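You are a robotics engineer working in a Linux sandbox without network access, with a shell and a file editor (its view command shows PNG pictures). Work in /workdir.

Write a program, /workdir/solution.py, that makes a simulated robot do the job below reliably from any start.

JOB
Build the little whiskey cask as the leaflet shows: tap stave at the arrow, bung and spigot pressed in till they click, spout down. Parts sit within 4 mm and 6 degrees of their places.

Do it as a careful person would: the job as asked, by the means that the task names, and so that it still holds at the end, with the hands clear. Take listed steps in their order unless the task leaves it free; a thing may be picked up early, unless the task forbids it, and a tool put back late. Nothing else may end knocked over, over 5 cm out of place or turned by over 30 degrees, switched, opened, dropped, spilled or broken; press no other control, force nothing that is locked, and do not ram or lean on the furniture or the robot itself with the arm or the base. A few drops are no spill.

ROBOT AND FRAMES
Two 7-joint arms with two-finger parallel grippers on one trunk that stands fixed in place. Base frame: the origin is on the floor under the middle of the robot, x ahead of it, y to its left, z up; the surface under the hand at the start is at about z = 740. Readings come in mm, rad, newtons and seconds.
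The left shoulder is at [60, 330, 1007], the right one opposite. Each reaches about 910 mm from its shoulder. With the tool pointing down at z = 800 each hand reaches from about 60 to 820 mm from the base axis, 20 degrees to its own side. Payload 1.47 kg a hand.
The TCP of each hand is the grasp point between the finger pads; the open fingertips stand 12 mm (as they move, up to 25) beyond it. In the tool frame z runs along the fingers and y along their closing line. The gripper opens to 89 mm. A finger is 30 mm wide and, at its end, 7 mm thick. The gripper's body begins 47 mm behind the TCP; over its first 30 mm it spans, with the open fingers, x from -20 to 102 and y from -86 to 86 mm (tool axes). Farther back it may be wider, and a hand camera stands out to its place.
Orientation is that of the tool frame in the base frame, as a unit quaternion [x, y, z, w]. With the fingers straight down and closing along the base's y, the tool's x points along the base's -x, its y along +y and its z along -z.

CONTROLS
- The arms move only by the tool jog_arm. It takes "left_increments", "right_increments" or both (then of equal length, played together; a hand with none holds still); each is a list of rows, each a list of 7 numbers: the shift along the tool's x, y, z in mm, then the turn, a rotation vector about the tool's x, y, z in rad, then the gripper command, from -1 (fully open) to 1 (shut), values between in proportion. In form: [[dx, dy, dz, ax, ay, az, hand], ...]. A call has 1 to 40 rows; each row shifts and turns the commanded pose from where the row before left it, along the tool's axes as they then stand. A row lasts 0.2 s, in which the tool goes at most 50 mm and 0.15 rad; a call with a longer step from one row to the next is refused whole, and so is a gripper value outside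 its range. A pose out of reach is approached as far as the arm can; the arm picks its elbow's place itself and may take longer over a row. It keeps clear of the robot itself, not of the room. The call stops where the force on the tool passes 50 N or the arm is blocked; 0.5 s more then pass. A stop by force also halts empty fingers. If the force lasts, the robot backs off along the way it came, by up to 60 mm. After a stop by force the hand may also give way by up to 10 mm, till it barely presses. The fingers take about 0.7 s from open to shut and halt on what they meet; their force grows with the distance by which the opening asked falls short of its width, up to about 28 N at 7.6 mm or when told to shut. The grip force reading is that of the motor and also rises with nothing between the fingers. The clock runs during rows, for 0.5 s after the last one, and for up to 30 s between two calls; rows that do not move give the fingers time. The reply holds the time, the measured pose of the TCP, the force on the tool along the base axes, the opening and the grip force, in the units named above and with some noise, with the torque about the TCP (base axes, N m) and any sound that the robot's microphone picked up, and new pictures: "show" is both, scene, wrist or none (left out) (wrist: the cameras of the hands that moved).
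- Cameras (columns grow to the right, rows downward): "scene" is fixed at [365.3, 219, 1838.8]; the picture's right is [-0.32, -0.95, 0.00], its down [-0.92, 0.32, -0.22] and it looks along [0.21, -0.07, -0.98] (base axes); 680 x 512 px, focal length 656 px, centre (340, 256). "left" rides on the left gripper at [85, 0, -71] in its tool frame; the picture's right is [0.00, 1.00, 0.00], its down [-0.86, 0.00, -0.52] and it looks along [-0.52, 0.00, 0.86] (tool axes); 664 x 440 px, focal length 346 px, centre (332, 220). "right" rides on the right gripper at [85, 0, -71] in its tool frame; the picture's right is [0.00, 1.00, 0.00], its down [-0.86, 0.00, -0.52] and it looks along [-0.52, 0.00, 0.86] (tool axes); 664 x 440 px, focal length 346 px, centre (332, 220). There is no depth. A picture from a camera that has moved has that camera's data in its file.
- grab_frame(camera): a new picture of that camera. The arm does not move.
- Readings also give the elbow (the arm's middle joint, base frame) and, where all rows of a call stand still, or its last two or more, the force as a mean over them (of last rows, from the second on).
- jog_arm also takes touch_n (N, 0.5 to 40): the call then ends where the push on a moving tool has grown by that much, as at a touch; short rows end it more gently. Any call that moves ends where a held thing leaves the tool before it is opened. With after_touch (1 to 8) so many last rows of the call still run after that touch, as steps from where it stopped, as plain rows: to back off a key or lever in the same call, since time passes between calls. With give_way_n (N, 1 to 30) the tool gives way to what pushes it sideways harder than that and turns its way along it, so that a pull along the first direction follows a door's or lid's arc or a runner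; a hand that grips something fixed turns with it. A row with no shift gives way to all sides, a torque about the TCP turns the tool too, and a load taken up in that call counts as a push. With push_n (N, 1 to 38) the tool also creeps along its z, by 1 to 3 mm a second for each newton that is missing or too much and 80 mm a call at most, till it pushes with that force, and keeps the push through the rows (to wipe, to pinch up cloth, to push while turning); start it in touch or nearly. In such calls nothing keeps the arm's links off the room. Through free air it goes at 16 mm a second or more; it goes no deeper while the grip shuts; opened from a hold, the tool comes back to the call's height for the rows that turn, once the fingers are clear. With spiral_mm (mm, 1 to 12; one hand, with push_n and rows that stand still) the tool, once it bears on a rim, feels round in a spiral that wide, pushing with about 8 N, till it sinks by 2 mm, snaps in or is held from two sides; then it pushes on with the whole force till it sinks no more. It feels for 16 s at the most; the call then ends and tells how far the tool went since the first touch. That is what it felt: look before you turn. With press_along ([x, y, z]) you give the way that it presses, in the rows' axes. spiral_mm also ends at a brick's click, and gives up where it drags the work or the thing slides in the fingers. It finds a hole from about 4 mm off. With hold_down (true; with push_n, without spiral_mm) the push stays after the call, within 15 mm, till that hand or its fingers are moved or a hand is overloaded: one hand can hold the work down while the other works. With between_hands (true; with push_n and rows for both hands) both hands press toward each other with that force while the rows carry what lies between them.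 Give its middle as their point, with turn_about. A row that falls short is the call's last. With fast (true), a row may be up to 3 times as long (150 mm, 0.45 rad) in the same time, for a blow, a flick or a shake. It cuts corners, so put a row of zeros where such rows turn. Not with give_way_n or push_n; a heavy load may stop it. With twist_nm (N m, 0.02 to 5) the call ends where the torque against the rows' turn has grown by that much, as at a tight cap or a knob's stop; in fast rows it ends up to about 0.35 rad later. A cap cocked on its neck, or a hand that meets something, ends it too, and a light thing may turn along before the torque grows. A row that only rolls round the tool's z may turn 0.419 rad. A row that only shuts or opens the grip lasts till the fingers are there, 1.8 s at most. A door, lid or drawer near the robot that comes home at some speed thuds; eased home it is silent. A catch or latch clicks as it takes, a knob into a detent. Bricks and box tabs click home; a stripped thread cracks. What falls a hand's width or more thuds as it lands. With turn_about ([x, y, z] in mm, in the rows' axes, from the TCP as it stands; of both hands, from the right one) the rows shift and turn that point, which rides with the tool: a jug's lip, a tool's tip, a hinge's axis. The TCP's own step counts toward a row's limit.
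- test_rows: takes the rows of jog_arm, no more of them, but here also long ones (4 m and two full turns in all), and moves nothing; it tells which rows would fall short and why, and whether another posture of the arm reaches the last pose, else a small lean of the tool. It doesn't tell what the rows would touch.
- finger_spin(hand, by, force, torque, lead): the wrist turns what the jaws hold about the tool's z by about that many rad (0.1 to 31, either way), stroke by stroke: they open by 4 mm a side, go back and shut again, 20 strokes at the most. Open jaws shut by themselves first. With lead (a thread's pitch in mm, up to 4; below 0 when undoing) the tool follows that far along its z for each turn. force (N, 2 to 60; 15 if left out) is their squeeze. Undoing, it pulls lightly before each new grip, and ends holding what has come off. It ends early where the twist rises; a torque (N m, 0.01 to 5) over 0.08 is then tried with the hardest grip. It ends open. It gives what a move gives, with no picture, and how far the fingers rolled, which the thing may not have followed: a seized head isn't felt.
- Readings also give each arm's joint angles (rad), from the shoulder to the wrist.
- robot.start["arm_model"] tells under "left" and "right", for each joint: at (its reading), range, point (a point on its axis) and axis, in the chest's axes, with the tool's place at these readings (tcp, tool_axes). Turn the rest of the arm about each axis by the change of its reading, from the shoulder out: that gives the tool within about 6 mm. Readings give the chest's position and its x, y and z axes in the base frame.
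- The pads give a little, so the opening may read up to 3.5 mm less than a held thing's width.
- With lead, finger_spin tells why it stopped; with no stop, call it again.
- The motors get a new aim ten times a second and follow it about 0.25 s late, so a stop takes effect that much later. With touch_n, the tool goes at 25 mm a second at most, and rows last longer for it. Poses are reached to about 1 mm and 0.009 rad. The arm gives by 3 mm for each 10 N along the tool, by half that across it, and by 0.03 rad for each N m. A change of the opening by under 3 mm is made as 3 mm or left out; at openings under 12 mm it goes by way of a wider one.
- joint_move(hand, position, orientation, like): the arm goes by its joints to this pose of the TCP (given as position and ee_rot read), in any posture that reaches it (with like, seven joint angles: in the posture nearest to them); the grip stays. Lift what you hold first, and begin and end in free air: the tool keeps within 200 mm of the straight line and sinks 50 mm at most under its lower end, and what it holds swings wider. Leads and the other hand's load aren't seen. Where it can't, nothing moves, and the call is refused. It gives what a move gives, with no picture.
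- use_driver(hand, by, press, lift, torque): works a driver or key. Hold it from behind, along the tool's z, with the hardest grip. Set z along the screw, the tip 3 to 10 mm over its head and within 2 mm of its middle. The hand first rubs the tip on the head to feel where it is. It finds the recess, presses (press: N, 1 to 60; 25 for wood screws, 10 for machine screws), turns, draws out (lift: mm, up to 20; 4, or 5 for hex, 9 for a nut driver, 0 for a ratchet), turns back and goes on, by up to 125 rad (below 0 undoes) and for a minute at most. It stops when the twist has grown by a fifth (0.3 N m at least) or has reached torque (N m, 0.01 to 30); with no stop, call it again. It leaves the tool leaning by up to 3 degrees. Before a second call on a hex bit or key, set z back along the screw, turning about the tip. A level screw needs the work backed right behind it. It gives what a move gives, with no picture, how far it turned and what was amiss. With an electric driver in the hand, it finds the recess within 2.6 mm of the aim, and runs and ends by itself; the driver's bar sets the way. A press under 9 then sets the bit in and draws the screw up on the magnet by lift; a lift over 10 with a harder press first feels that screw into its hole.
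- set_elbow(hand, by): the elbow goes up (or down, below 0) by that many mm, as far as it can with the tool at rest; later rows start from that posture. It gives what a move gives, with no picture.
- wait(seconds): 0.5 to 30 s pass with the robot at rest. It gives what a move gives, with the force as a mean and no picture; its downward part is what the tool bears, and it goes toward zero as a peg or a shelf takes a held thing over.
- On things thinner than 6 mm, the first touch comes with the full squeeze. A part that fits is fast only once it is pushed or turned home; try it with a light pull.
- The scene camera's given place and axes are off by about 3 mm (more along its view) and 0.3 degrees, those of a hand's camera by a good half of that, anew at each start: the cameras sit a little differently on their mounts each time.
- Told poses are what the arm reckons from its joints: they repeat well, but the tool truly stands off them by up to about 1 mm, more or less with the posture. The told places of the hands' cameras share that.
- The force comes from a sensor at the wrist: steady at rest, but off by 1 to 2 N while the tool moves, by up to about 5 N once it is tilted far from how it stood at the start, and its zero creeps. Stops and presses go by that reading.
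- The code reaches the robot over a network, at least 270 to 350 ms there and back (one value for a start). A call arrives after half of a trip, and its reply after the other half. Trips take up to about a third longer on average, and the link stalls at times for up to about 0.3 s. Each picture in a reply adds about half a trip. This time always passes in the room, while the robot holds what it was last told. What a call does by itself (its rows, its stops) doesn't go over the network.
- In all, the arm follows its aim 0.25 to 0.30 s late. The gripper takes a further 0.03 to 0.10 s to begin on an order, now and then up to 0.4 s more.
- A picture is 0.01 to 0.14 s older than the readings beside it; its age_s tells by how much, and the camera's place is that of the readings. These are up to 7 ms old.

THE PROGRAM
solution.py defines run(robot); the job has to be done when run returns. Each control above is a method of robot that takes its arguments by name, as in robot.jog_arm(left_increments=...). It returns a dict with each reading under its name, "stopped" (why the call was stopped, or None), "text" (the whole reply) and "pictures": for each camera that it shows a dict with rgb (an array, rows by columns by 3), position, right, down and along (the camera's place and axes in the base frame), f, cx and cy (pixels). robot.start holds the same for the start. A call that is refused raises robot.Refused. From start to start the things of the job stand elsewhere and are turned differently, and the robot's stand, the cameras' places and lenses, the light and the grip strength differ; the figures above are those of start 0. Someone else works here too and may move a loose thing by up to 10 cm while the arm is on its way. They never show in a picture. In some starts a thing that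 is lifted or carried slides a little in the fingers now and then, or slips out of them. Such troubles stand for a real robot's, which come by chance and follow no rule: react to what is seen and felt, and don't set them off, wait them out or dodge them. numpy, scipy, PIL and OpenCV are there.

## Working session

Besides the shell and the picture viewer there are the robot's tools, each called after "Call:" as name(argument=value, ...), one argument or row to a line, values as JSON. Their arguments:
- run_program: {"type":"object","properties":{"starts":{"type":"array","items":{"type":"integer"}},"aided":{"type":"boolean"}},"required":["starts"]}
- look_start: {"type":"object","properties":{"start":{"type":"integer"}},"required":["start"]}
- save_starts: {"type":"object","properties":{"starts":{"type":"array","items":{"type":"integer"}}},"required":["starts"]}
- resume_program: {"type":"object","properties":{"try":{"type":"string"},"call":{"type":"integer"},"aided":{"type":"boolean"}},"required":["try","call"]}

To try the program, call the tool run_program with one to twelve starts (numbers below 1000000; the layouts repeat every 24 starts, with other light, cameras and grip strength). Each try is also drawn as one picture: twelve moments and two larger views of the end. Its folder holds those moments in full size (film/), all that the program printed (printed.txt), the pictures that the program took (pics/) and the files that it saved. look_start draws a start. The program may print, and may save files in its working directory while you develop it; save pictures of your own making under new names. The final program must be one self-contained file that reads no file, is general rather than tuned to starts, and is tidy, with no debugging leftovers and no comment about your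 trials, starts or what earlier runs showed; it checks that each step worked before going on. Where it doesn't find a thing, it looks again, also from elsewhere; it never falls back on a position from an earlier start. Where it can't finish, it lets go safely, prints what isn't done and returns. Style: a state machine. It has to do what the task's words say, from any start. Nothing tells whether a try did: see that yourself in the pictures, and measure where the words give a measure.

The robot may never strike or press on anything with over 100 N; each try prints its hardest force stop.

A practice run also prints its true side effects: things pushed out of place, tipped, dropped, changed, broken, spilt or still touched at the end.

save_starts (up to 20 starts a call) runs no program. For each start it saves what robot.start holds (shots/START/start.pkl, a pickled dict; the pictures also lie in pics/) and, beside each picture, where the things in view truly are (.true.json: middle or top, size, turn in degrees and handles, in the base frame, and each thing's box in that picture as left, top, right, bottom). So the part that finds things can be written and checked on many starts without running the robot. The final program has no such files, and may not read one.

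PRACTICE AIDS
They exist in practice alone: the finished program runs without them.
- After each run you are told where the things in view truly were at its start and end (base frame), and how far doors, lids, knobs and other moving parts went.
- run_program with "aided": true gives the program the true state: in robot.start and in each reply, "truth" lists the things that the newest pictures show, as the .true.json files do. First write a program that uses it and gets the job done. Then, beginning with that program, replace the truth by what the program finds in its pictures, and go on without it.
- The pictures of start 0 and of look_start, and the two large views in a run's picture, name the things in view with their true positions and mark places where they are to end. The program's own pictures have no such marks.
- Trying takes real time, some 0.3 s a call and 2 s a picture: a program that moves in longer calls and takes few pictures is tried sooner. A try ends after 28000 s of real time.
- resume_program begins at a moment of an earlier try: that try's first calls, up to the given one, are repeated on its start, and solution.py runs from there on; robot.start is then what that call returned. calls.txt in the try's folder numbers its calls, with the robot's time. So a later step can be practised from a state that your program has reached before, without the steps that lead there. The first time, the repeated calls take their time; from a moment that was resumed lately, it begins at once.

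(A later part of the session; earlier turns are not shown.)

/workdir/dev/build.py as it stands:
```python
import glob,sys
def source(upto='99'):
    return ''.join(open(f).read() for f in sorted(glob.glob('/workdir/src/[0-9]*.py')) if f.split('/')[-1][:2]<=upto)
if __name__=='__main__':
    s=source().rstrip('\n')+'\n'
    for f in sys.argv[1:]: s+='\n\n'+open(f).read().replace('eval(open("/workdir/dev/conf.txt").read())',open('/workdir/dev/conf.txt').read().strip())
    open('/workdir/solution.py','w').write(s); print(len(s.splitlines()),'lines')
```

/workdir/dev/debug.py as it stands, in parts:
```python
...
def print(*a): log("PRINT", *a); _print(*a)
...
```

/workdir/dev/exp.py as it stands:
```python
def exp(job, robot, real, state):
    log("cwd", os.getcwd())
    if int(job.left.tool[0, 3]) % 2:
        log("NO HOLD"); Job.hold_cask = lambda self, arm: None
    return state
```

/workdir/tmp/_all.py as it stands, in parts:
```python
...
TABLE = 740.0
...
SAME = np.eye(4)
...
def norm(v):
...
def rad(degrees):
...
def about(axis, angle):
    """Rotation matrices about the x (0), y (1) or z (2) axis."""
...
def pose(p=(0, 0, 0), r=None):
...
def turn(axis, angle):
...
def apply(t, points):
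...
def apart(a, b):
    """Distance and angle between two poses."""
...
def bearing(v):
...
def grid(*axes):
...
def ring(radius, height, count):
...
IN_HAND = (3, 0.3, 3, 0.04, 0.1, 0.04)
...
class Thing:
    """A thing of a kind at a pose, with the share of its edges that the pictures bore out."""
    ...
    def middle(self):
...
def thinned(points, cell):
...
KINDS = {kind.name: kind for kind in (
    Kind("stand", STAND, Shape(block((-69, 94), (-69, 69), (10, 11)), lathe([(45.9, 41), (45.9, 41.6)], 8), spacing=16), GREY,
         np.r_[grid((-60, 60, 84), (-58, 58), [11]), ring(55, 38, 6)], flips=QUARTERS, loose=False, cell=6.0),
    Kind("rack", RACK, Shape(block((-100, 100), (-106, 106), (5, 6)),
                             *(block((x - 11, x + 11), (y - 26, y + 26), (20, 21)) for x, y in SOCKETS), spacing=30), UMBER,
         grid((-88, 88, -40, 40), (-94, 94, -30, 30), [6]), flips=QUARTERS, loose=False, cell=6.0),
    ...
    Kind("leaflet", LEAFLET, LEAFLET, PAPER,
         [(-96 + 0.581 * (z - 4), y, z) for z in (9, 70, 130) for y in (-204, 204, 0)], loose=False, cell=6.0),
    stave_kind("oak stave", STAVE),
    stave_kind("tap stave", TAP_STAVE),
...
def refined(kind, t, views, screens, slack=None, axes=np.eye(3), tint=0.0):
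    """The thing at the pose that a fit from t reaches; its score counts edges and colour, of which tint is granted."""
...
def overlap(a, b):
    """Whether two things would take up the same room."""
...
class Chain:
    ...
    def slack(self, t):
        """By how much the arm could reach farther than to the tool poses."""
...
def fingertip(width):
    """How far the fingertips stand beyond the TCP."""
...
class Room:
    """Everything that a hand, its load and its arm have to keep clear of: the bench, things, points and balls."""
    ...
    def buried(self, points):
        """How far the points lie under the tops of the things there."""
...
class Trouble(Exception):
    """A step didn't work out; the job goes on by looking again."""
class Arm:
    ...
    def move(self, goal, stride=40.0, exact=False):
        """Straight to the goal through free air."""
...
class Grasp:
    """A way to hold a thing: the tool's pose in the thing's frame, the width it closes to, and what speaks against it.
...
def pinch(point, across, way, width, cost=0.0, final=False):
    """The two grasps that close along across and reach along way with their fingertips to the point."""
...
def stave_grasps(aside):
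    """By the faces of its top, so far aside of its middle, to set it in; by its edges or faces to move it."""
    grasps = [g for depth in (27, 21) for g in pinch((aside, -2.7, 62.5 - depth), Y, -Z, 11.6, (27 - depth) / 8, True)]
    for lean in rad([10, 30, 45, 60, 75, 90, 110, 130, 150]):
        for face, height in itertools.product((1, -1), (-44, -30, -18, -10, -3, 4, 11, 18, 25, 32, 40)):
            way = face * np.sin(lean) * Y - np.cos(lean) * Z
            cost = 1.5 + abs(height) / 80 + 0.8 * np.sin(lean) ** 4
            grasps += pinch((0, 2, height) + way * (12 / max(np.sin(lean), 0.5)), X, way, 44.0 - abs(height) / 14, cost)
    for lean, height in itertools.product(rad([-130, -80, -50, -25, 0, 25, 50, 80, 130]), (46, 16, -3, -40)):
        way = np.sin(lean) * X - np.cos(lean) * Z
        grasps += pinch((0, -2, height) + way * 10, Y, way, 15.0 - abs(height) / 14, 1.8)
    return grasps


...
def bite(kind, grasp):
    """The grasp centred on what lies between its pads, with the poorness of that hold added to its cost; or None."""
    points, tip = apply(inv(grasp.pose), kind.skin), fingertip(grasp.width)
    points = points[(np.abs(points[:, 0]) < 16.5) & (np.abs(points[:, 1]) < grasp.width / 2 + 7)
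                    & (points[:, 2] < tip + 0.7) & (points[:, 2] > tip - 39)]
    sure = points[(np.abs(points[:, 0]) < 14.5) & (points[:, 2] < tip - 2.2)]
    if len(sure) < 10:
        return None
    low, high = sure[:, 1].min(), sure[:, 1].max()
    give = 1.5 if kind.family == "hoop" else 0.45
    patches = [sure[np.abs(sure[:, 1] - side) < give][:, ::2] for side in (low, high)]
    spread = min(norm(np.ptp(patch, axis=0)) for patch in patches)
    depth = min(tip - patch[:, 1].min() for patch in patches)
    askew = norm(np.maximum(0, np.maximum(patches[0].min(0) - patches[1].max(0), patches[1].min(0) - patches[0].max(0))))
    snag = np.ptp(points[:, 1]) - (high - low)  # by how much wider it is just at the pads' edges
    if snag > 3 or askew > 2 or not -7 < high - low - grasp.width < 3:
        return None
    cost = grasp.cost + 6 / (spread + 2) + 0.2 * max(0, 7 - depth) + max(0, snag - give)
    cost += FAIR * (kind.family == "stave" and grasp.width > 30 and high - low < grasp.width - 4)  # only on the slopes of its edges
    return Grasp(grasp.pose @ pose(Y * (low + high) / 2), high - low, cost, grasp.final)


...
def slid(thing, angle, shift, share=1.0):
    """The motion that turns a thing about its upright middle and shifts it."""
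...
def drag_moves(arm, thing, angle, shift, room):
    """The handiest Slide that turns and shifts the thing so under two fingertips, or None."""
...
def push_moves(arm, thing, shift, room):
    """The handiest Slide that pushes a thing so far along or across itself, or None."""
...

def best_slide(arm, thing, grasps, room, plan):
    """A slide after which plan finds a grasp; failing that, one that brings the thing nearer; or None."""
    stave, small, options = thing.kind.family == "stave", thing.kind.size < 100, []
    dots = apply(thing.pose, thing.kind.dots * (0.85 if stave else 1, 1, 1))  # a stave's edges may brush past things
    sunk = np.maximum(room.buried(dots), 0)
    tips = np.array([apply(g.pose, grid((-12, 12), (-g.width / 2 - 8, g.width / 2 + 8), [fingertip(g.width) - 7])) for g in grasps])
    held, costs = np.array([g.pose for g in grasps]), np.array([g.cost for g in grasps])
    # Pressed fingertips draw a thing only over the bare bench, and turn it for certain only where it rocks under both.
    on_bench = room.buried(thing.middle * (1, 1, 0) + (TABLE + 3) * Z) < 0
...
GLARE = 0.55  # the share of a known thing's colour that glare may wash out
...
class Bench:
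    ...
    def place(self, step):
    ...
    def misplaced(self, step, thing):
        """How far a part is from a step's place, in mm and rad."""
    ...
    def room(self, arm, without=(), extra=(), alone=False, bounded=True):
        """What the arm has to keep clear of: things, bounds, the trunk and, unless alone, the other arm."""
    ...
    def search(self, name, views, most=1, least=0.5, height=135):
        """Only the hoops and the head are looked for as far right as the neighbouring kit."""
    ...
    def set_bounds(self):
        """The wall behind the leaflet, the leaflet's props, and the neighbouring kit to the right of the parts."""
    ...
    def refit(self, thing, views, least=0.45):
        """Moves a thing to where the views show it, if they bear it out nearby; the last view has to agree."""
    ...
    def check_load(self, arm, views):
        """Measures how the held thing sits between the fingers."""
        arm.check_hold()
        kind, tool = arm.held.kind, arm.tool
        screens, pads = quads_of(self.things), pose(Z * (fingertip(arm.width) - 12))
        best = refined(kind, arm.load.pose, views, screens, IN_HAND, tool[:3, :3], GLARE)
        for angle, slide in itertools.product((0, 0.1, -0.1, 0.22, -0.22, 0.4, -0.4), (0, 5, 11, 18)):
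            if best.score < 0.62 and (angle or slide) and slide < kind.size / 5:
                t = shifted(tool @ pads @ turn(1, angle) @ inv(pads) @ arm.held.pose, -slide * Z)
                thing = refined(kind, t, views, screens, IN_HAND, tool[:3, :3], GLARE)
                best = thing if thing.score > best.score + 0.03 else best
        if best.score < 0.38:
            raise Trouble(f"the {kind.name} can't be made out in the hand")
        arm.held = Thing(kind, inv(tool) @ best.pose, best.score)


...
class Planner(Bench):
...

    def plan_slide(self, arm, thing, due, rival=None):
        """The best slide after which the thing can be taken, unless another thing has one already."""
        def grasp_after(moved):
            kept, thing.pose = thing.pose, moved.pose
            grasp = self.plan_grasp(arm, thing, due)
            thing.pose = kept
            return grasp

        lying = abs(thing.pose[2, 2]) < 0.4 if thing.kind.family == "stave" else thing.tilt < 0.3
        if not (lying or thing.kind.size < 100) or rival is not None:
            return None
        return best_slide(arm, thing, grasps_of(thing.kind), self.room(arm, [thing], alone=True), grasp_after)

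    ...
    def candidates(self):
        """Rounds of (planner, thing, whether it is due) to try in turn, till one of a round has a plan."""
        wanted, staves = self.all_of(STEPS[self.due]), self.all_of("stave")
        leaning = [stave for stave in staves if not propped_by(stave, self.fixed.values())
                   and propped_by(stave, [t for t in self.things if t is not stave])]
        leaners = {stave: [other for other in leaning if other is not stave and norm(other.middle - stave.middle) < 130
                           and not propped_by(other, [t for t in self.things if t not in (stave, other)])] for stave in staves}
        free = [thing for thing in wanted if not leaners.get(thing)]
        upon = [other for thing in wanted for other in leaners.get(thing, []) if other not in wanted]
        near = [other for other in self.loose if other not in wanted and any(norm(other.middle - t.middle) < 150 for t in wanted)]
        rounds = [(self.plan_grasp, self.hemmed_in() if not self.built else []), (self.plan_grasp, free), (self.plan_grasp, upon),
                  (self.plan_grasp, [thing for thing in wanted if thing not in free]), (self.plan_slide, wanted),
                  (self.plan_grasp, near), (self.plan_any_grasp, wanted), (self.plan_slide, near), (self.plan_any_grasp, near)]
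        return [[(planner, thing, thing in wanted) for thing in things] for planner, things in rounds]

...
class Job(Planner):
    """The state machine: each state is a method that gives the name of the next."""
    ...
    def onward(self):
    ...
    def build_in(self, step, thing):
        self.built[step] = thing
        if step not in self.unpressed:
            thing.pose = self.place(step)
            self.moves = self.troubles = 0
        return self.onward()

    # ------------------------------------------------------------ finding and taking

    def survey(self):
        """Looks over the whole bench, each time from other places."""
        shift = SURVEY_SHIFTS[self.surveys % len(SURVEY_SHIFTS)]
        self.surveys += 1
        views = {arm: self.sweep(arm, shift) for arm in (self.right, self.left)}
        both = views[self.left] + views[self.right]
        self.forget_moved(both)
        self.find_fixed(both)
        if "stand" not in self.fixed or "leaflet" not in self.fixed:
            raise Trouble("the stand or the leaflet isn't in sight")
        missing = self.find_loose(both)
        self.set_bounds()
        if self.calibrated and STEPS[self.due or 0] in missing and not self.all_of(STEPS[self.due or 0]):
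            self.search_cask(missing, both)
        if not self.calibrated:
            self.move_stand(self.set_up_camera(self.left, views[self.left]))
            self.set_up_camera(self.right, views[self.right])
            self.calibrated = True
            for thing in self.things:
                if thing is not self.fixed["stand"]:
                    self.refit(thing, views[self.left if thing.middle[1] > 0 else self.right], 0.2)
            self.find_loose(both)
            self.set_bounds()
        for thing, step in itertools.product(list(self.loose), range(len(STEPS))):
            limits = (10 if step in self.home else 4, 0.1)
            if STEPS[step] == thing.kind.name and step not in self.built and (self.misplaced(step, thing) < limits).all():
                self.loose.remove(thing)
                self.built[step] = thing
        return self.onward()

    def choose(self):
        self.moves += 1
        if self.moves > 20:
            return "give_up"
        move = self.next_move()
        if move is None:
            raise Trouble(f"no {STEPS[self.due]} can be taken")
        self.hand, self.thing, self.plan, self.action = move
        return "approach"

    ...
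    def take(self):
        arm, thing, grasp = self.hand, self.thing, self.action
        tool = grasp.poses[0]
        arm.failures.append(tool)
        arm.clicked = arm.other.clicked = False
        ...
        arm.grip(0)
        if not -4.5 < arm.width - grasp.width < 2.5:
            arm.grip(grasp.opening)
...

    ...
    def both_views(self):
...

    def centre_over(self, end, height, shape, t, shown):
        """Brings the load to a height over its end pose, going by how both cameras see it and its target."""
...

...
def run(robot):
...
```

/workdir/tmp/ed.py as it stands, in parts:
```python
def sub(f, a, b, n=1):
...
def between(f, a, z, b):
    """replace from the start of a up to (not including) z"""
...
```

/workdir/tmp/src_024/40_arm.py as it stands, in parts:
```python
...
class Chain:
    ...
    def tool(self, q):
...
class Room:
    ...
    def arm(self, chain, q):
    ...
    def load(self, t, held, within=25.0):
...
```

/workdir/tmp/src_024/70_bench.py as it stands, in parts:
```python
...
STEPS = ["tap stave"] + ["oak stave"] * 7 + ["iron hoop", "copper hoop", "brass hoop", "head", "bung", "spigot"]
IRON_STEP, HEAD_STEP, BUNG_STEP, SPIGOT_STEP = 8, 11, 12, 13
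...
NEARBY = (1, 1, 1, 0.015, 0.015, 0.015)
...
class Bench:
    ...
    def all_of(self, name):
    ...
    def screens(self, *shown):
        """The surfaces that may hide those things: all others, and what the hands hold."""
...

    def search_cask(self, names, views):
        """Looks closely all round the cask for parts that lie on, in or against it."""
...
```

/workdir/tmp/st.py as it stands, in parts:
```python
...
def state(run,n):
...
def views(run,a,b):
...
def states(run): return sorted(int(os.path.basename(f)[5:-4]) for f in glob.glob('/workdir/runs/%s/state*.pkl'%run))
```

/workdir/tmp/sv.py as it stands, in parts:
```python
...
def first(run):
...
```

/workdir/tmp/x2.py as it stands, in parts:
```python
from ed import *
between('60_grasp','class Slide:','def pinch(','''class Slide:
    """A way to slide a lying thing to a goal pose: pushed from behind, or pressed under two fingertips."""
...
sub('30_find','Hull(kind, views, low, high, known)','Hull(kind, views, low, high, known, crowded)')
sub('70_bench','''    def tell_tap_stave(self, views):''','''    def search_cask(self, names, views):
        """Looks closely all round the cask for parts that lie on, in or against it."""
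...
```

View /workdir/tmp/a.png

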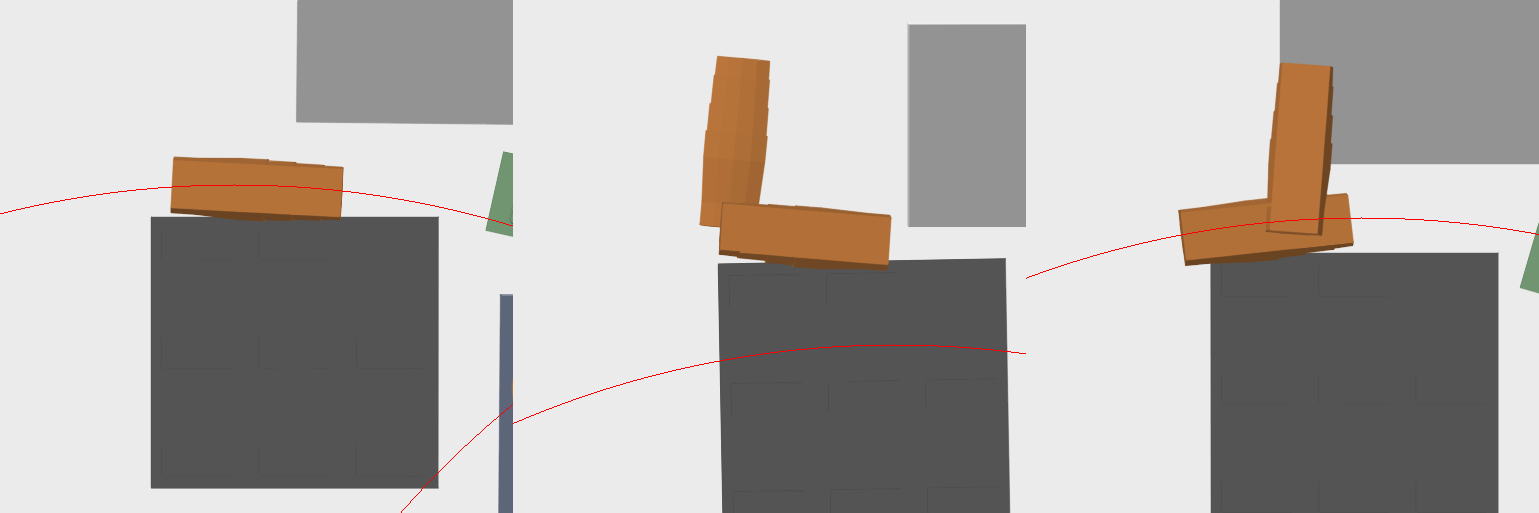

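```bash
cd /workdir/tmp; cat > e1.py <<'E'
from ed import *
# A
sub('70_bench',"""        best = refined(kind, arm.load.pose, views, screens, IN_HAND, tool[:3, :3], GLARE)
""","""        best = first = refined(kind, arm.load.pose, views, screens, IN_HAND, tool[:3, :3], GLARE)
""")
sub('70_bench',"best = thing if thing.score > best.score + 0.03 else best\n        if best.score < 0.38:","best = thing if thing.score > max(best.score + 0.03, min(0.57, first.score + 0.16)) else best\n        if best.score < 0.28:")
# B
between('80_job','''        self.built[step] = thing
        if not self.refit(thing, self.both_views(), 0.3)''','    def centre_over','''        self.built[step], thing.score, views = thing, 0.0, self.both_views()
        for t in (thing.pose, self.place(step)):
            thing.pose = t
            if self.refit(thing, views, max(0.3, thing.score - 0.04)) and (self.misplaced(step, thing) < limits).all():
                return self.build_in(step, thing)
        del self.built[step]
        raise Trouble(f"the {thing.kind.name} isn't in its place")

''')
# F
sub('80_job',"if not -4.5 < arm.width - grasp.width < 2.5:","if not -4.5 < arm.width - grasp.width < (2.5 if grasp.final else 5):")
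# E
sub('60_grasp',"""            grasps += pinch((0, 2, height) + way * (12 / max(np.sin(lean), 0.5)), X, way, 44.0 - abs(height) / 14, cost)
""","""            for grasp in pinch((0, 2, height) + way * (12 / max(np.sin(lean), 0.5)), X, way, 44.0 - abs(height) / 14, cost):
                rolls = (0, -0.12, 0.12, -0.24, 0.24) if np.sin(lean) > 0.8 else (0,)
                grasps += [Grasp(turn(2, roll) @ grasp.pose, grasp.width, cost + 10 * abs(roll), False) for roll in rolls]
""")
sub('60_grasp',"if snag > 3 or askew > 2 or not","if snag > 3 or askew > 2 + (grasp.width > 30) * grasp.width * abs(grasp.pose[1, 1]) * (kind.family == \"stave\") or not")
E
python3 e1.py; cd ..; grep -n "class Room" -A75 src/40_arm.py; cd tmp; python3 t3.py
```

```text
146:class Room:
147-    """Everything that a hand, its load and its arm have to keep clear of: the bench, things, points and balls."""
148-
149-    def __init__(self, things, points, balls):
150-        self.things, self.points, self.balls = things, points, balls
151-        self.tree = cKDTree(np.concatenate([points] + [thing.dots for thing in things]), balanced_tree=False)
152-        self.patches = {}
153-
154-    @functools.cached_property
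155-    def fine(self):
156-        return np.concatenate([self.points] + [thing.skin for thing in self.things]).T.copy()
157-
158-    def patch(self, point, radius, fine=False):
159-        """The points (3, n) within the radius of a point, and some more."""
160-        centre, radius = np.round(point / 40) * 40, np.ceil(radius / 20) * 20 + 35
161-        key = (*centre, radius, fine)
162-        if key not in self.patches:
163-            if len(self.patches) > 300:
164-                self.patches.clear()
165-            self.patches[key] = (self.fine[:, np.square(self.fine - centre[:, None]).sum(0) < radius ** 2] if fine else
166-                                 self.tree.data[self.tree.query_ball_point(centre, radius)].T.copy())
167-        return self.patches[key]
168-
169-    def distance(self, boxes, t, within, fine=False, floor=TABLE):
170-        middle, half = boxes.mean(1), (boxes[:, 1] - boxes[:, 0]) / 2
171-        centres, radii = self.balls
172-        out = np.maximum(0, np.abs(apply(inv(t), centres)[:, None] - middle) - half)
173-        least = min(within, (norm(out).min(1) - radii).min(), (apply(t, middle)[:, 2] - half @ np.abs(t[2, :3])).min() - floor)
174-        low, high = boxes[:, 0].min(0), boxes[:, 1].max(0)
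175-        points = self.patch(apply(t, (low + high) / 2), norm(high - low) / 2 + within, fine)
176-        return min(least, box_distance(boxes, t, points, max(least, 0.0)))
177-
178-    def fingers(self, t, width, closed=None, within=6.0):
179-        """The fingers' clearance; they may brush the bench."""
180-        return self.distance(finger_boxes(width, closed), t, within, fine=True, floor=TABLE - 1.5)
181-
182-    def body(self, t, width, within=25.0):
183-        return self.distance(body_boxes(width), t, within) - 2
184-
185-    def arm(self, chain, q):
186-        centres, radii = chain.balls(q)
187-        least = np.minimum(self.tree.query(centres, distance_upper_bound=130)[0], centres[..., 2] - TABLE)
188-        least = np.minimum(least, (norm(centres[..., None, :] - self.balls[0]) - self.balls[1]).min(-1))
189-        return (least - radii).min(-1)
190-
191-    def load(self, t, held, within=25.0):
192-        return self.distance(held.kind.box[None], t @ held.pose, within) if held else within
193-
194-    def sight(self, eye, target):
195-        """Whether nothing stands in the line of sight, short of the target itself."""
196-        ray = target + unit(eye - target) * np.arange(35, norm(eye - target), 6)[:, None]
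197-        return (self.tree.query(ray, distance_upper_bound=8)[0].min() > 7
198-                and (norm(ray[:, None] - self.balls[0]) > self.balls[1]).all())
199-
200-    def whole(self, chain, q, width, held):
201-        """The clearance of arm, hand and load in a posture, up to 23 mm."""
202-        t = chain.tool(q)
203-        return min(self.arm(chain, q), self.body(t, width), self.load(t, held), self.distance(finger_boxes(width), t, 25.0))
204-
205-    @functools.cached_property
206-    def relief(self):
207-        """How high things stand over the bench, in cells of 2 mm."""
208-        heights = np.zeros((750, 750), np.float32)
209-        cells = np.clip(np.round((self.fine[:2] + [[0], [750]]) / 2).astype(int), 0, 749)
210-        np.maximum.at(heights, tuple(cells), self.fine[2] - TABLE)
211-        return cv2.morphologyEx(heights, cv2.MORPH_CLOSE, np.ones((5, 5), np.uint8))
212-
213-    def buried(self, points):
214-        """How far the points lie under the tops of the things there."""
215-        cells = np.clip(np.round((points[..., :2] + (0, 750)) / 2).astype(int), 0, 749)
216-        return self.relief[cells[..., 0], cells[..., 1]] + TABLE - points[..., 2]
217-
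218-
219-def line(a, b, stride=45.0, swing=0.14):
220-    """Poses in even steps on the straight way from a to b, without a."""
221-    step = offset(a, b)
363 [771. 314. 749.] ({'reach': 352, 'fit': 174, 'body': 2}, []) {('drag_moves', True): 1} [('drag', 0, [12.0, -8.0])] [11.74 -7.63  0.  ] sunk -0.1 5s
378 [856. 397. 751.] ({'reach': 550}, []) {('push_moves', False): 4, ('push_moves', True): 1, ('drag_moves', True): 16, ('drag_moves', False): 5} [('push', 0, [1.0, 14.0]), ('drag', 0, [-6.0, 13.0]), ('drag', 0, [-1.0, -14.0]), ('drag', 0, [-3.0, -35.0]), ('drag', 0, [-6.0, -70.0]), ('drag', 0, [1.0, 14.0]), ('drag', 0, [8.0, 12.0]), ('drag', 30, [6.0, -13.0]), ('drag', 0, [12.0, -8.0]), ('drag', 0, [13.0, 6.0]), ('drag', 0, [14.0, -1.0]), ('drag', 30, [12.0, -8.0]), ('drag', 30, [13.0, 6.0]), ('drag', 30, [14.0, -1.0])] None sunk -0.2 2s
378 [925. 448. 750.] ({'reach': 512, 'body': 12, 'fit': 3, 'moves': 1}, []) {('drag_moves', False): 61, ('push_moves', False): 8, ('push_moves', True): 1} [('push', 0, [1.0, 14.0])] None sunk 23.5 1s
383 [767. 401. 750.] ({'reach': 370, 'fit': 151, 'body': 5, 'moves': 2}, []) {('push_moves', False): 6, ('push_moves', True): 1, ('drag_moves', False): 63} [('push', 0, [-1.0, 14.0])] None sunk 27.3 9s
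383 [826. 375. 750.] ({'reach': 428, 'fit': 25, 'moves': 24, 'body': 51}, []) {('push_moves', False): 12} [] None sunk 123.2 6s
```

```bash
cd /workdir; grep -n -i "slide\|push\|drag\|Trouble\|: the\|: no" runs/024_start378/log.txt | cut -c1-190 | head -50; cat tmp/lg.sh; grep -n "slide" dev/debug.py
```

```text
418:[336] STATE slide built 5 real 900
419:[336] TAKE left oak stave [839. 530. 749.] tilt 90 cost 0.9 SLIDE drag [-109.6   -8.9    0.     0.     0.     0. ]
541:[446] STATE slide built 6 real 1087
542:[446] TAKE left oak stave [853. 430. 759.] tilt 95 cost 2.1 SLIDE drag [  6.  -69.8   0.   -0.   -0.  -30. ]
554:[457] PRINT slide: the oak stave didn't slide as it should
591:[481] PRINT choose: no oak stave can be taken
626:[504] PRINT choose: no oak stave can be taken
661:[527] PRINT choose: no oak stave can be taken
696:[550] PRINT choose: no oak stave can be taken
731:[573] PRINT choose: no oak stave can be taken
766:[596] PRINT choose: no oak stave can be taken
801:[619] PRINT choose: no oak stave can be taken
836:[642] PRINT choose: no oak stave can be taken
871:[665] PRINT choose: no oak stave can be taken
906:[688] PRINT choose: no oak stave can be taken
941:[711] PRINT choose: no oak stave can be taken
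# lg.sh RUN FROM TO [all]
f=/workdir/runs/$1/log.txt
awk -v a=$2 -v b=$3 -v all=$4 '{n=substr($1,2,length($1)-2)+0} n>=a && n<=b && (all!="" || $0 !~ /^\[[0-9]*\]    [lr] j/ || $0 ~ /STOP [^t]/) && $0 !~ /STATE (approach|take|choose)/' $f | sed 's/  */ /g; s/\[ /[/g; s/ \]/]/g' | cut -c1-${W:-170}
104:@wrap(Job, "slide")
150:            if state not in ("approach", "take", "slide") and job.calibrated: dump(job, state)
```

```bash
cd /workdir; W=200 bash tmp/lg.sh 024_start378 446 458 all | head -30; ls runs/024_start378/d4[45]*; grep -n "def press" -B1 -A22 src/50_move.py
```

```text
[446] refit oak stave True 0.71 [852.8 430.1 759.] tilt 95.1 [0.2 -0.2 -0.3 -0.7 0.4 -0.1] ERR [-1.2 -0.9 -1.]
[446] STATE slide built 6 real 1087
[446] TAKE left oak stave [853. 430. 759.] tilt 95 cost 2.1 SLIDE drag [6. -69.8 0. -0. -0. -30.]
[447] l jog_ 1 [803.2 434.5 859.6] w 54.7 F [0.1 -0.1 -0.4] t 793.1
[448] l jog_ 1 [803.1 434.8 859.5] w 54.7 F [0. 0.1 -0.5] t 794.2
[449] l jog_ 5 [835. 417. 805.1] w 54.7 F [-0.3 0.2 -0.3] t 796.2
[450] l jog_ 11 T [835.2 416.5 795.6] w 54.7 F [0.1 0.2 0.] t 799.1 STOP touch
[450] feel left 6.2
[451] l jog_ 24 [837.3 359.6 781.8] w 55.0 F [0.2 3.3 4.2] t 804.9
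[452] l jog_ 7 [818.4 388.2 840.1] w 54.7 F [0.1 0.1 -0.7] t 807.2
[453] l jog_ 1 [818.9 390.6 843.3] w 54.7 F [-0.3 0. -0.3] t 808.4
[455] l join 0 [804.1 330.7 874.] w 54.7 F [-0.6 0.1 -0.4] t 811.1
[456] l jog_ 1 [804.3 331.7 873.6] w 89.0 F [-0.5 0.2 -0.5] t 812.6
[457] refit oak stave False 0.71 [858.7 360.3 759.] tilt 95.1 [0. 0. 0. 0. 0. 0.] ERR [1.7 -36.7 9.]
[457] PRINT slide: the oak stave didn't slide as it should
[457] STATE recover built 6 real 1110
[457] STATE survey built 6 real 1110
[458] l join 0 [419.5 429.9 1029.6] w 89.0 F [-0.7 0. -0.5] t 816.6
runs/024_start378/d440_refit.jpg
runs/024_start378/d446_refit.jpg
runs/024_start378/d457_refit.jpg
127-
128:    def press(self, way, force, poses=None, **options):
129-        """Plays the poses, or stands still, while pushing along a direction with so many newtons."""
130-        self.jog(poses or [self.aim] * 4, push_n=force, press_along=(way @ self.aim[:3, :3]).tolist(), **options)
131-
132-    def shove(self, way, most):
133-        """Pushes ever harder along a direction, by so many mm at the most, and gives way to what pushes it aside."""
134-        start, rest = self.tool, self.force
135-        self.trail.append(start)
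136-        for _ in range(32):
137-            felt = self.force - rest
138-            if self.clicked or -felt @ way > 42 or (self.tool - start)[:3, 3] @ way > most:
139-                break
140-            if self.jog([shifted(self.aim, 2 * way + np.clip(0.3 * (felt - way * (felt @ way)), -1.5, 1.5))]):
141-                break
142-        for _ in range(8):
143-            if norm(self.force - rest) > 3.5:
144-                self.jog([shifted(self.aim, 0.35 * (self.force - rest))])
145-        self.aim = self.tool
146-
147-    def grip(self, opening):
148-        self.opening = float(np.clip(opening, 0, WIDE))
149-        self.jog([self.aim])
150-
```

```bash
cd /workdir/tmp; cat > e2.py <<'E'
from ed import *
between('60_grasp','def best_slide(','','''def detours(arm, thing, room):
    """For shifts of a lying thing in steps of 10 mm: how far it has to go on from there, round the things, to be well within reach."""
    shifts = grid(*[np.arange(-300, 301, 10)] * 2, [0]).reshape(61, 61, 3)
    footprint = thinned(thing.dots * (1, 1, 0), 12) + (TABLE + 3) * Z
    blocked = (room.buried(footprint + shifts[:, :, None]) > 0).sum(2) > 2
    lengths = 3 * np.maximum(0, norm((thing.middle + shifts - arm.chain.shoulder)[..., :2]) - 650) + 3e3 * blocked
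    for _ in range(90):
        lengths = np.minimum(lengths, cv2.erode(lengths, np.ones((3, 3), np.uint8)) + 10 + 60 * blocked)
    return lengths


def slides_of(arm, thing, grasps, room):
    """The slides that nothing bars: the cost of the grasp that each promises, its gain, its effort, and its turn, shift and manner.

    A slide gains by bringing the thing on toward the arm, and by getting it clear of other parts.
    """
    stave, small = thing.kind.family == "stave", thing.kind.size < 100
    dots = apply(thing.pose, thing.kind.dots * (0.85 if stave else 1, 1, 1))  # a stave's edges may brush past things
    fixtures = Room([other for other in room.things if not other.kind.loose], room.points, room.balls)
    parts = cKDTree(np.concatenate([[-Z]] + [other.dots for other in room.things if other.kind.loose]))
    lengths, leeway = detours(arm, thing, fixtures), {r: max(2.5, r.buried(dots).max() + 1) for r in (room, fixtures)}
    tips = np.array([apply(g.pose, grid((-12, 12), (-g.width / 2 - 8, g.width / 2 + 8), [fingertip(g.width) - 7])) for g in grasps])
    held, costs = np.array([g.pose for g in grasps]), np.array([g.cost for g in grasps])

    def plight(points, shift):
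        return lengths[tuple(np.round(shift[:2] / 10).astype(int) + 30)] + 6 * np.clip(25 - parts.query(points[::4])[0].min(), 0, 20)

    # Pressed fingertips draw a thing only over the bare bench, and turn it for certain only where it rocks under both.
    on_bench = fixtures.buried(thing.middle * (1, 1, 0) + (TABLE + 3) * Z) < 0
    turning = 1 if stave and thing.pose[2, 1] < 0 else 5
    ways = ring(1, 0, 12) @ about(2, bearing(thing.pose[:3, 0 if thing.kind.family == "spigot" else 2])).T
    moves = [(0, length * way, True) for length in (14, 35, 70, 110) for way in ways[::3] if stave or small]
    moves += [(angle, shift, False) for angle in rad([0, -30, 30, -55, 55] if stave else [0]) if on_bench and not small
              for shift in [np.zeros(3)] + [length * way for length in (14, 35, 70, 110) for way in ways]]
    for angle, shift, pushed in moves:
        path = np.array([apply(slid(thing, angle, shift, share), dots) for share in np.linspace(0.1, 1, 10)])
        if (angle or shift.any()) and all(((r.buried(path) > most).sum(1) <= 2).all() for r, most in leeway.items()):
            goal = slid(thing, angle, shift) @ thing.pose
            tools = goal @ held
            fine = (arm.chain.slack(tools) > 12) & (tools[:, 2, 2] < -0.55) & (room.buried(apply(goal, tips)).max(1) < 0)
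            promise = costs[fine].min() + 6 / np.sqrt(fine.sum()) if fine.any() else np.inf
            effort = turning * abs(angle) + norm(shift) / 70 + 2 * (not pushed)
            yield promise, plight(dots, 0 * shift) - plight(path[-1], shift), effort, (angle, shift, pushed)


def best_slide(arm, thing, grasps, room, plan, least):
    """A slide after which plan finds a grasp; failing that, one of some length that gains at least so much; or None."""
    def feasible(ranked):
        for _, (angle, shift, pushed) in sorted(ranked, key=lambda option: option[0])[:70]:
            slide = push_moves(arm, thing, shift, room) if pushed else drag_moves(arm, thing, angle, shift, room)
            yield from [slide] if slide else []

    options = list(slides_of(arm, thing, grasps, room))
    for slide in itertools.islice(feasible((promise + effort, move) for promise, _, effort, move in options if promise < np.inf), 12):
        if plan(Thing(thing.kind, slide.goal)) is not None:
            return slide
    return next(feasible((effort - gain / 10, move) for _, gain, effort, move in options if gain > least and norm(move[1]) > 30), None)
''')
sub('75_plan','''    def plan_slide(self, arm, thing, due, rival=None):
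        """The best slide after which the thing can be taken, unless another thing has one already."""''','''    def plan_any_slide(self, arm, thing, due, rival=None):
        return self.plan_slide(arm, thing, due, rival, -np.inf)

    def plan_slide(self, arm, thing, due, rival=None, gain=25.0):
        """The best slide toward where the thing can be taken, unless another thing has one already."""''')
sub('75_plan',"self.room(arm, [thing], alone=True), grasp_after)","self.room(arm, [thing], alone=True), grasp_after, gain)")
sub('75_plan',"(self.plan_slide, near), (self.plan_any_grasp, near)]","(self.plan_slide, near), (self.plan_any_grasp, near),\n                  (self.plan_any_slide, wanted)]")
sub('80_job',"if self.moves > 20:","if self.moves > 28:")
E
python3 e2.py; cat dry.py | head -90
```

```text
"""kinematic dry run of the state machine with perfect perception"""
from lib import *
import _all, os, traceback
class Fake:
    Refused=ValueError
    def __init__(s):
        s.start=pickle.load(open('/workdir/shots/0/start.pkl','rb')); s.n=0
    def out(s,a,stopped=None): s.n+=1; return dict(text='',stopped=stopped)
    def jog_arm(s,**k):
        a=s.job.left if 'left_increments' in k else s.job.right;t=a.aim;q=a.q
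        for r in k[a.side+'_increments']:
            assert norm(np.array(r[:3]))<=50 and norm(np.array(r[3:6]))<=0.15
            b=t@pose(r[:3],Rotation.from_rotvec(r[3:6]).as_matrix())
            for u in line(t,b,15):
                q2=a.chain.follow(q,u)
                if q2 is None: put(a,q);return s.out(a,'unreachable')
                q=q2
            t=b;w=(1-r[6])*WIDE/2
        put(a,q,t);a.reading[a.side+'_width']=w if w>1 else (a.held_width if a.held else getattr(s.job.action,'width',0) if s.state=='take' else 0)
        if s.state in('push_home',os.environ.get('SH','set_spigot')) and len(k[a.side+'_increments'])==1 and abs(norm(np.array(k[a.side+'_increments'][0][:3]))-2)<1e-3: return dict(heard='snap',stopped=None)
        if s.state=='slide' and s.job.action.pushed: return s.out(a)
        if 'touch_n' in k and w<1 and not a.held: a.reading[a.side+'_position']=t[:3,3]-9*unit(t[:3,:3]@np.array(r[:3]));return s.out(a,'touch')
        if 'touch_n' in k and s.state=='slide': a.reading[a.side+'_position']=t[:3,3]+7*Z;return s.out(a,'touch')
        if 'push_n' in k and s.state=='set_bung': return dict(heard='snap',stopped=None)
        return s.out(a)
    def joint_move(s,hand,position,orientation,like):
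        a=getattr(s.job,hand);put(a,np.array(like));return s.out(a)
def put(a,q,t=None):
    t=a.chain.tool(q) if t is None else t;a.reading.update({a.side+'_joint angles':q,a.side+'_position':t[:3,3],a.side+'_ee_rot':Rotation.from_matrix(t[:3,:3]).as_quat()})
class V: 
    def __init__(s,a): s.eye=(a.tool@CAMERA)[:3,3]
Arm.snap=lambda s:V(s)
def refit(s,th,*a,**k):
    if s.left.robot.state=='slide' or s.left.robot.state=='set_down':
        drop=-s.room(s.left,[th],alone=True,bounded=False).buried(th.skin).max();th.pose=shifted(th.pose,-max(drop,0)*Z)
    if s.left.robot.state in('set_bung','push_home','set_spigot'):
        k=[k for k,t in s.built.items() if t is th]
        if k: th.pose=s.place(k[0])
    return True
if not os.environ.get('SEE'):
    Bench.refit=refit;Bench.recheck=lambda *a,**k:True;Bench.check_load=lambda *a:None;Job.sighted=lambda *a,**k:SAME
    _all.refined=lambda kind,t,*a,**k:Thing(kind,t,1.0);_all.calibrate=lambda *a,**k:(None,SAME)
SPIGOT_SEAT=pose((6.7,24.8,34.6))
def make(lay):
    r=Fake();j=Job(r);r.job=j;r.state=None
    f=sorted(glob.glob('/workdir/tmp/dump/%d.pkl'%lay))
    if f:
        state,_,d,arms,fixed,loose,built=pickle.load(open(f[0],'rb'));un=lambda p:Thing(KINDS[p[0]],p[1],p[2])
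        j.fixed={p[0]:un(p) for p in fixed};j.loose=[un(p) for p in loose];j.strays=d['strays']
    else:
        mount,K=pickle.load(open('k%d.pkl'%lay,'rb'))
        for n,t in K:
            if n in('stand','rack','holder'): j.fixed[n]=Thing(KINDS[n],t)
            elif n=='bung':
                if abs(t[2,2])<.95: t=pose(t[:3,3],frame(t[:3,2],np.cross(Z,t[:3,2])))
                j.loose.append(Thing(KINDS[n],t))
        s=tr(lay,'brass spigot')[0];sp=pose(np.r_[s['centre'][:2],774.6],about(2,rad(s['yaw']+90)))@pose((4.8,0,0))
        j.loose.append(Thing(KINDS['spigot'],sp));j.fixed['holder']=Thing(KINDS['holder'],sp@inv(SPIGOT_SEAT))
        j.fixed['leaflet']=Thing(KINDS['leaflet'],pickle.load(open('lf%d.pkl'%lay,'rb')))
        for n,tn in(('head','cask head'),('iron hoop',)*2,('copper hoop',)*2,('brass hoop',)*2): j.loose.append(Thing(KINDS[n],pose(np.r_[tr(lay,tn)[0]['centre'][:2],740])))
        T=tr(lay,'oak stave')+tr(lay,'tap stave');F=pickle.load(open('s%d.pkl'%lay,'rb'))
        for x in T:
            f=min(F,key=lambda f:norm(f[:3,3]-x['centre']))
            if norm(f[:3,3]-x['centre'])<5: j.loose.append(Thing(KINDS[x['name']],f))
    j.set_bounds();j.calibrated=True
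    for a in(j.left,j.right):
        put(a,a.chain.postures(pose((420,430*np.sign(a.chain.shoulder[1]),1030),frame(.3*X-Z,X)))[0][0]);a.aim=a.tool
    return j
def skip(j,upto):
    for k in range(upto):
        if k not in j.built:
            j.built[k]=Thing(KINDS[STEPS[k]],j.place(k))
            if k in j.home: j.home[k]=True
            for t in j.all_of(STEPS[k])[:1]: j.loose.remove(t)
def dry(lay,first=0,last=14):
    j=make(lay);skip(j,first);s='%2d'%lay;t0=time.time();state='choose';bad=0
    while state not in('done','inspect') and (len(j.built)<last or state=='push_home'):
        j.left.robot.state=state
        if state=='choose' and not j.all_of(STEPS[j.due]): skip(j,j.due+1);s+=' -';state=j.onward();continue
        if state in('take','slide'):
            a=j.action;s+=' %s%s%s%.1f'%('R' if j.hand is j.right else '',j.thing.kind.family[:2] if j.thing.kind.family!='stave' else '',('P' if a.pushed else 'D') if state=='slide' else '!' if a.final else '~',a.cost)
        if state=='push_home': s+=' push'
        try: state=getattr(j,state)()
        except Trouble as e:
            s+=' [%s: %s %s]'%(state,e,[(t.middle.round().tolist(),round(np.degrees(t.tilt))) for t in j.all_of(STEPS[j.due or 0])] if state=='choose' else '');bad+=1
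            pickle.dump((j.fixed and [(t.kind.name,t.pose) for t in j.things]),open('stuck%d.pkl'%lay,'wb'))
            for a in(j.left,j.right): a.held=None;a.trail=[];put(a,a.chain.postures(pose((420,430*np.sign(a.chain.shoulder[1]),1030),frame(.3*X-Z,X)))[0][0]);a.aim=a.tool;a.post=None
            if state=='push_home': j.home[j.unpressed[0]]=True
            else: skip(j,j.due+1)
            state=j.onward()
```

```bash
cd /workdir/tmp; cat > t9.py <<'E'
from st import *
import sys
def cont(run,n=None,fix=None,last=8):
    n=n or states(run)[-3];j,st=state(run,n)
    if fix: fix(j)
    s=run[-3:];t0=time.time();st='choose';j.moves=0
    while st not in('done','inspect','give_up') and len(j.built)<last:
        j.left.robot.state=st
        if st in('take','slide'):
            a=j.action;s+=' %s%s%.1f'%('R' if j.hand is j.right else '',('P' if a.pushed else 'D') if st=='slide' else '!' if a.final else '~',a.cost)+str(j.thing.middle[:2].round().astype(int).tolist())
            if st=='slide': s+='>%s/%.0f'%(a.shift[:2].round().astype(int).tolist(),np.degrees(apart(a.goal,j.thing.pose)[1]))
        try: st=getattr(j,st)()
        except Trouble as e: s+=' [%s: %s]'%(st,e);break
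    print(s,'| built',len(j.built),'%.0fs'%(time.time()-t0),flush=True);return j
def leaf(j): j.fixed['leaflet'].pose[1,3]=107;j.set_bounds()
if __name__=='__main__':
    cont('024_start363');cont('024_start378');cont('024_start383',fix=leaf);cont('024_start383')
E
cat lib.py | head -12; python3 t9.py
```

```text
import sys,time,pickle,glob
sys.path.insert(0,'/workdir/dev')
import build
open('/workdir/tmp/_all.py','w').write(build.source())
from _all import *
from data import *
np.set_printoptions(precision=2,suppress=True,linewidth=170)
def draw(v,rgb,items,sc=2,gam=0.7,crop=None,screens=None):
    im=cv2.resize((255*(rgb[...,::-1]/255.)**gam).astype(np.uint8),None,fx=sc,fy=sc,interpolation=cv2.INTER_CUBIC);U=[]
    cols=[(0,255,0),(255,0,255),(255,255,0),(0,0,255),(255,0,0),(0,255,255),(255,255,255),(128,255,128)]
    for n,(shape,t) in enumerate(items):
        k,w=v.shown_edges(shape,t,screens);P=apply(t,shape.points[k]);T=shape.tangents[k]@t[:3,:3].T*0.8
363 D0.2[771, 314]>[12, -8]/0 ~9.6[783, 306] !1.7[420, 280] | built 8 17s
378 D1.0[856, 397]>[35, -3]/30 ~9.6[925, 448] ~4.4[400, 280] !1.5[400, 280] D2.3[891, 394]>[9, 110]/0 D2.4[900, 504]>[-90, 63]/0 ~9.7[809, 566] ~5.2[400, 280] !1.7[400, 280] | built 8 22s
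383 ~8.8[826, 375] ~4.8[400, 260] !1.6[400, 260] ~15.0[767, 401] ~4.5[400, 260] !1.7[400, 260] | built 8 22s
Still running in the background as job /tmp/bash_jobs.1000/472f7ebf86e8 (pid 15656).
```

```bash
cd /workdir/tmp; kill -- -$(cat /tmp/bash_jobs.1000/472f7ebf86e8/pid); cat > t10.py <<'E'
from t9 import *
import faulthandler;faulthandler.dump_traceback_later(100,exit=True)
old=Job.choose
def ch(s):
    t0=time.time();r=old(s);a=s.action;print('choose',s.moves,s.hand.side,s.thing.middle.round(),type(a).__name__,getattr(a,'shift',''),'%.1f %.0fs'%(a.cost,time.time()-t0),flush=True);return r
Job.choose=ch
cont('024_start383')
E
python3 t10.py 2>&1 | cut -c1-150 | head -30
```

```text
choose 1 left [767. 401. 750.] Slide [  3.71 -34.8    0.  ] 1.6 51s
choose 2 left [771. 366. 750.] Slide [-3.71 34.8   0.  ] 1.1 10s
Timeout (0:01:40)!
Thread 0x00007f5ae88d4780 (most recent call first):
  File "/workdir/tmp/_all.py", line 1524 in passes
  File "/workdir/tmp/_all.py", line 1532 in way_out
  File "/workdir/tmp/_all.py", line 1544 in with_moves
  File "/workdir/tmp/_all.py", line 1573 in best_grasp
  File "/workdir/tmp/_all.py", line 2166 in grasp_for
  File "/workdir/tmp/_all.py", line 2173 in plan_grasp
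  File "/workdir/tmp/_all.py", line 2208 in grasp_after
  File "/workdir/tmp/_all.py", line 1742 in best_slide
  File "/workdir/tmp/_all.py", line 2215 in plan_slide
  File "/workdir/tmp/_all.py", line 2249 in next_move
  File "/workdir/tmp/_all.py", line 2330 in choose
  File "/workdir/tmp/t10.py", line 5 in ch
  File "/workdir/tmp/t9.py", line 12 in cont
  File "/workdir/tmp/t10.py", line 7 in <module>
```

```bash
cd /workdir/tmp; cat > t11.py <<'E'
import os;os.environ['SEE']='1'
from st import *
K=KINDS['leaflet']
for r in sorted(glob.glob('/workdir/runs/024_*'))[::-1][:int(sys.argv[1])]:
    run=os.path.basename(r);n=states(run)[0];j,_=state(run,n);V=views(run,0,n)[:11];L=j.fixed.pop('leaflet');j.loose=[]
    out=run[-3:]+' was %.0f %.2f |'%(L.pose[1,3],L.score)
    for fl in ((SAME,),[pose(by*Y) for by in range(-108,109,9)]):
        K.flips=fl;t0=time.time();f=j.search('leaflet',V,least=0.22,height=135)
        out+=' %s %.0fs'%(f and '%.0f %.2f'%(f[0].pose[1,3],f[0].score),time.time()-t0)
    print(out,len(V),flush=True)
E
timeout 500 python3 t11.py 10
```

```text
383 was 179 0.62 | 178 0.32 3s 104 0.47 3s 11
378 was 110 0.86 | 108 0.42 2s 108 0.46 3s 11
377 was 59 0.75 | 59 0.75 3s 59 0.75 3s 11
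376 was 52 0.70 | 44 0.38 3s 56 0.41 3s 11
374 was 91 0.83 | 93 0.41 3s 93 0.41 3s 11
372 was 72 0.85 | 71 0.65 3s 71 0.65 4s 11
369 was 68 0.79 | 67 0.67 3s 67 0.67 3s 11
368 was 10 0.82 | 12 0.42 3s 12 0.42 3s 11
364 was 28 0.84 | 22 0.56 3s 22 0.56 3s 11
363 was 73 0.80 | 75 0.61 2s 75 0.61 3s 11
```

```bash
cd /workdir/tmp; cat > e3.py <<'E'
from ed import *
sub('30_find',"for y in (-204, 204, 0)], loose=False, cell=6.0),","for y in (-204, 204, 0)],\n         flips=[pose(by * Y) for by in range(-108, 109, 9)], loose=False, cell=6.0),")
between('80_job','''        for thing, step in itertools.product(list(self.loose), range(len(STEPS))):''','''        return self.onward()

    def choose''','''        self.find_built(both, missing)
''')
sub('70_bench','''    def search_cask(self''','''    def find_built(self, views, missing):
        """Counts as built in what stands in its place; a stave is hard to find between its neighbours, so it is looked for right there."""
        for step, name in enumerate(STEPS):
            place = self.place(step)
            near = [thing for thing in self.all_of(name) if norm((thing.pose - place)[:3, 3]) < 25]
            if step not in self.built and step < IRON_STEP and (near or step == self.due and name in missing):
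                seated = refined(KINDS[name], place, views, self.screens(*near), NEARBY)
                near_enough = seated.score > max([0.42] + [thing.score - 0.08 for thing in near])
                found = [seated] * near_enough + near
            else:
                found = near * (step not in self.built)
            for thing in found:
                if (self.misplaced(step, thing) < (10 if step >= BUNG_STEP else 4, 0.1)).all():
                    self.loose = [other for other in self.loose if other is not thing and not overlap(thing, other)]
                    self.built[step] = thing
                    break

    def search_cask(self''')
E
python3 e3.py; grep -n "def find_built" -A19 ../src/70_bench.py
```

```text
194:    def find_built(self, views, missing):
195-        """Counts as built in what stands in its place; a stave is hard to find between its neighbours, so it is looked for right there."""
196-        for step, name in enumerate(STEPS):
197-            place = self.place(step)
198-            near = [thing for thing in self.all_of(name) if norm((thing.pose - place)[:3, 3]) < 25]
199-            if step not in self.built and step < IRON_STEP and (near or step == self.due and name in missing):
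200-                seated = refined(KINDS[name], place, views, self.screens(*near), NEARBY)
201-                near_enough = seated.score > max([0.42] + [thing.score - 0.08 for thing in near])
202-                found = [seated] * near_enough + near
203-            else:
204-                found = near * (step not in self.built)
205-            for thing in found:
206-                if (self.misplaced(step, thing) < (10 if step >= BUNG_STEP else 4, 0.1)).all():
207-                    self.loose = [other for other in self.loose if other is not thing and not overlap(thing, other)]
208-                    self.built[step] = thing
209-                    break
210-
211-    def search_cask(self, names, views):
212-        """Looks closely all round the cask for parts that lie on, in or against it."""
213-        middle, views = self.stand[:3, 3] + 70 * Z, list(views)
```

```bash
cd /workdir/tmp; cat > e4.py <<'E'
from ed import *
between('70_bench','''        for step, name in enumerate(STEPS):
            place = self.place(step)
''','    def search_cask','''        for step in [step for step in range(len(STEPS)) if step not in self.built]:
            name, place = STEPS[step], self.place(step)
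            near = [thing for thing in self.all_of(name) if norm((thing.pose - place)[:3, 3]) < 25]
            found = list(near)
            if step < IRON_STEP and (near or step == self.due and name in missing):
                seated = refined(KINDS[name], place, views, self.screens(*near), NEARBY)
                found += [seated] if seated.score > max([0.42] + [thing.score - 0.08 for thing in near]) else []
            for thing in found:
                if (self.misplaced(step, thing) < (10 if step >= BUNG_STEP else 4, 0.1)).all():
                    self.built[step], self.loose = thing, [other for other in self.loose if other not in near]
                    self.strays = self.strays[norm(self.strays - thing.middle) > 70]

''')
E
python3 e4.py; cat > t12.py <<'E'
import os;os.environ['SEE']='1'
from st import *
for run in ('024_start369','024_start383','024_start377'):
    S=states(run);k=0
    for a,b in zip(S,S[1:]):
        j,st=state(run,a)
        if st=='survey' and j.due and k<4:
            V=views(run,a+1,b);j2,_=state(run,b);k+=1
            if len(V)<8: continue
            d=j2.due;miss=['oak stave']*(sum(t.kind.family=='stave' for t in j2.things)<8);j2.find_built(V,miss)
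            print(run[-3:],a,'due before',j.due,'after survey',d,'now',j2.due,len(j2.all_of('stave')),flush=True)
E
timeout 550 python3 t12.py
```

```text
369 271 due before 5 after survey 5 now 5 3
369 427 due before 6 after survey 6 now 7 1
369 583 due before 6 after survey 6 now 7 1
369 669 due before 6 after survey 6 now 7 1
383 100 due before 1 after survey 1 now 2 6
383 298 due before 1 after survey 2 now 2 6
383 456 due before 6 after survey 6 now 6 2
383 481 due before 6 after survey 6 now 6 2
377 567 due before 11 after survey 11 now 11 0
377 622 due before 11 after survey 11 now 11 0
377 660 due before 11 after survey 12 now 12 0
```

```bash
cd /workdir/tmp; (timeout 560 python3 dry.py 0 8 3 9 18 > o1.txt 2>&1 &); timeout 560 python3 dry.py 0 8 19 20 21 > o2.txt 2>&1; sleep 5; cut -c1-330 o1.txt o2.txt
```

```text
 3 ~4.6 !1.7 !1.5 !1.9 ~4.1 !2.0 ~4.3 !2.0 ~5.4 !1.9 ~12.2 ~5.3 !1.5 D0.2 ~4.4 !1.6 122s 283 calls
 9 !1.7 !1.5 ~4.7 !1.6 ~6.4 !1.6 - - - - 45s 113 calls
18 !1.8 !1.9 ~5.6 !1.5 ~5.7 !1.7 ~8.2 ~4.4 !1.7 ~14.8 ~4.5 !1.5 D2.1 ~8.9 ~4.8 !1.5 - 105s 290 calls
19 !1.7 !1.7 ~4.6 !1.6 ~4.8 !2.0 ~4.8 !1.9 ~6.0 !1.6 ~9.1 ~4.8 !2.0 - 87s 242 calls
20 !1.6 !1.5 !1.7 ~6.7 !1.6 ~8.2 !1.6 D1.6 ~9.3 !1.8 - - 62s 181 calls
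21 !1.7 !1.6 ~4.0 !1.6 ~4.5 !2.0 ~8.8 ~4.8 !2.1 ~9.2 !1.5 ~10.2 ~4.8 !1.9 - 156s 254 calls
```

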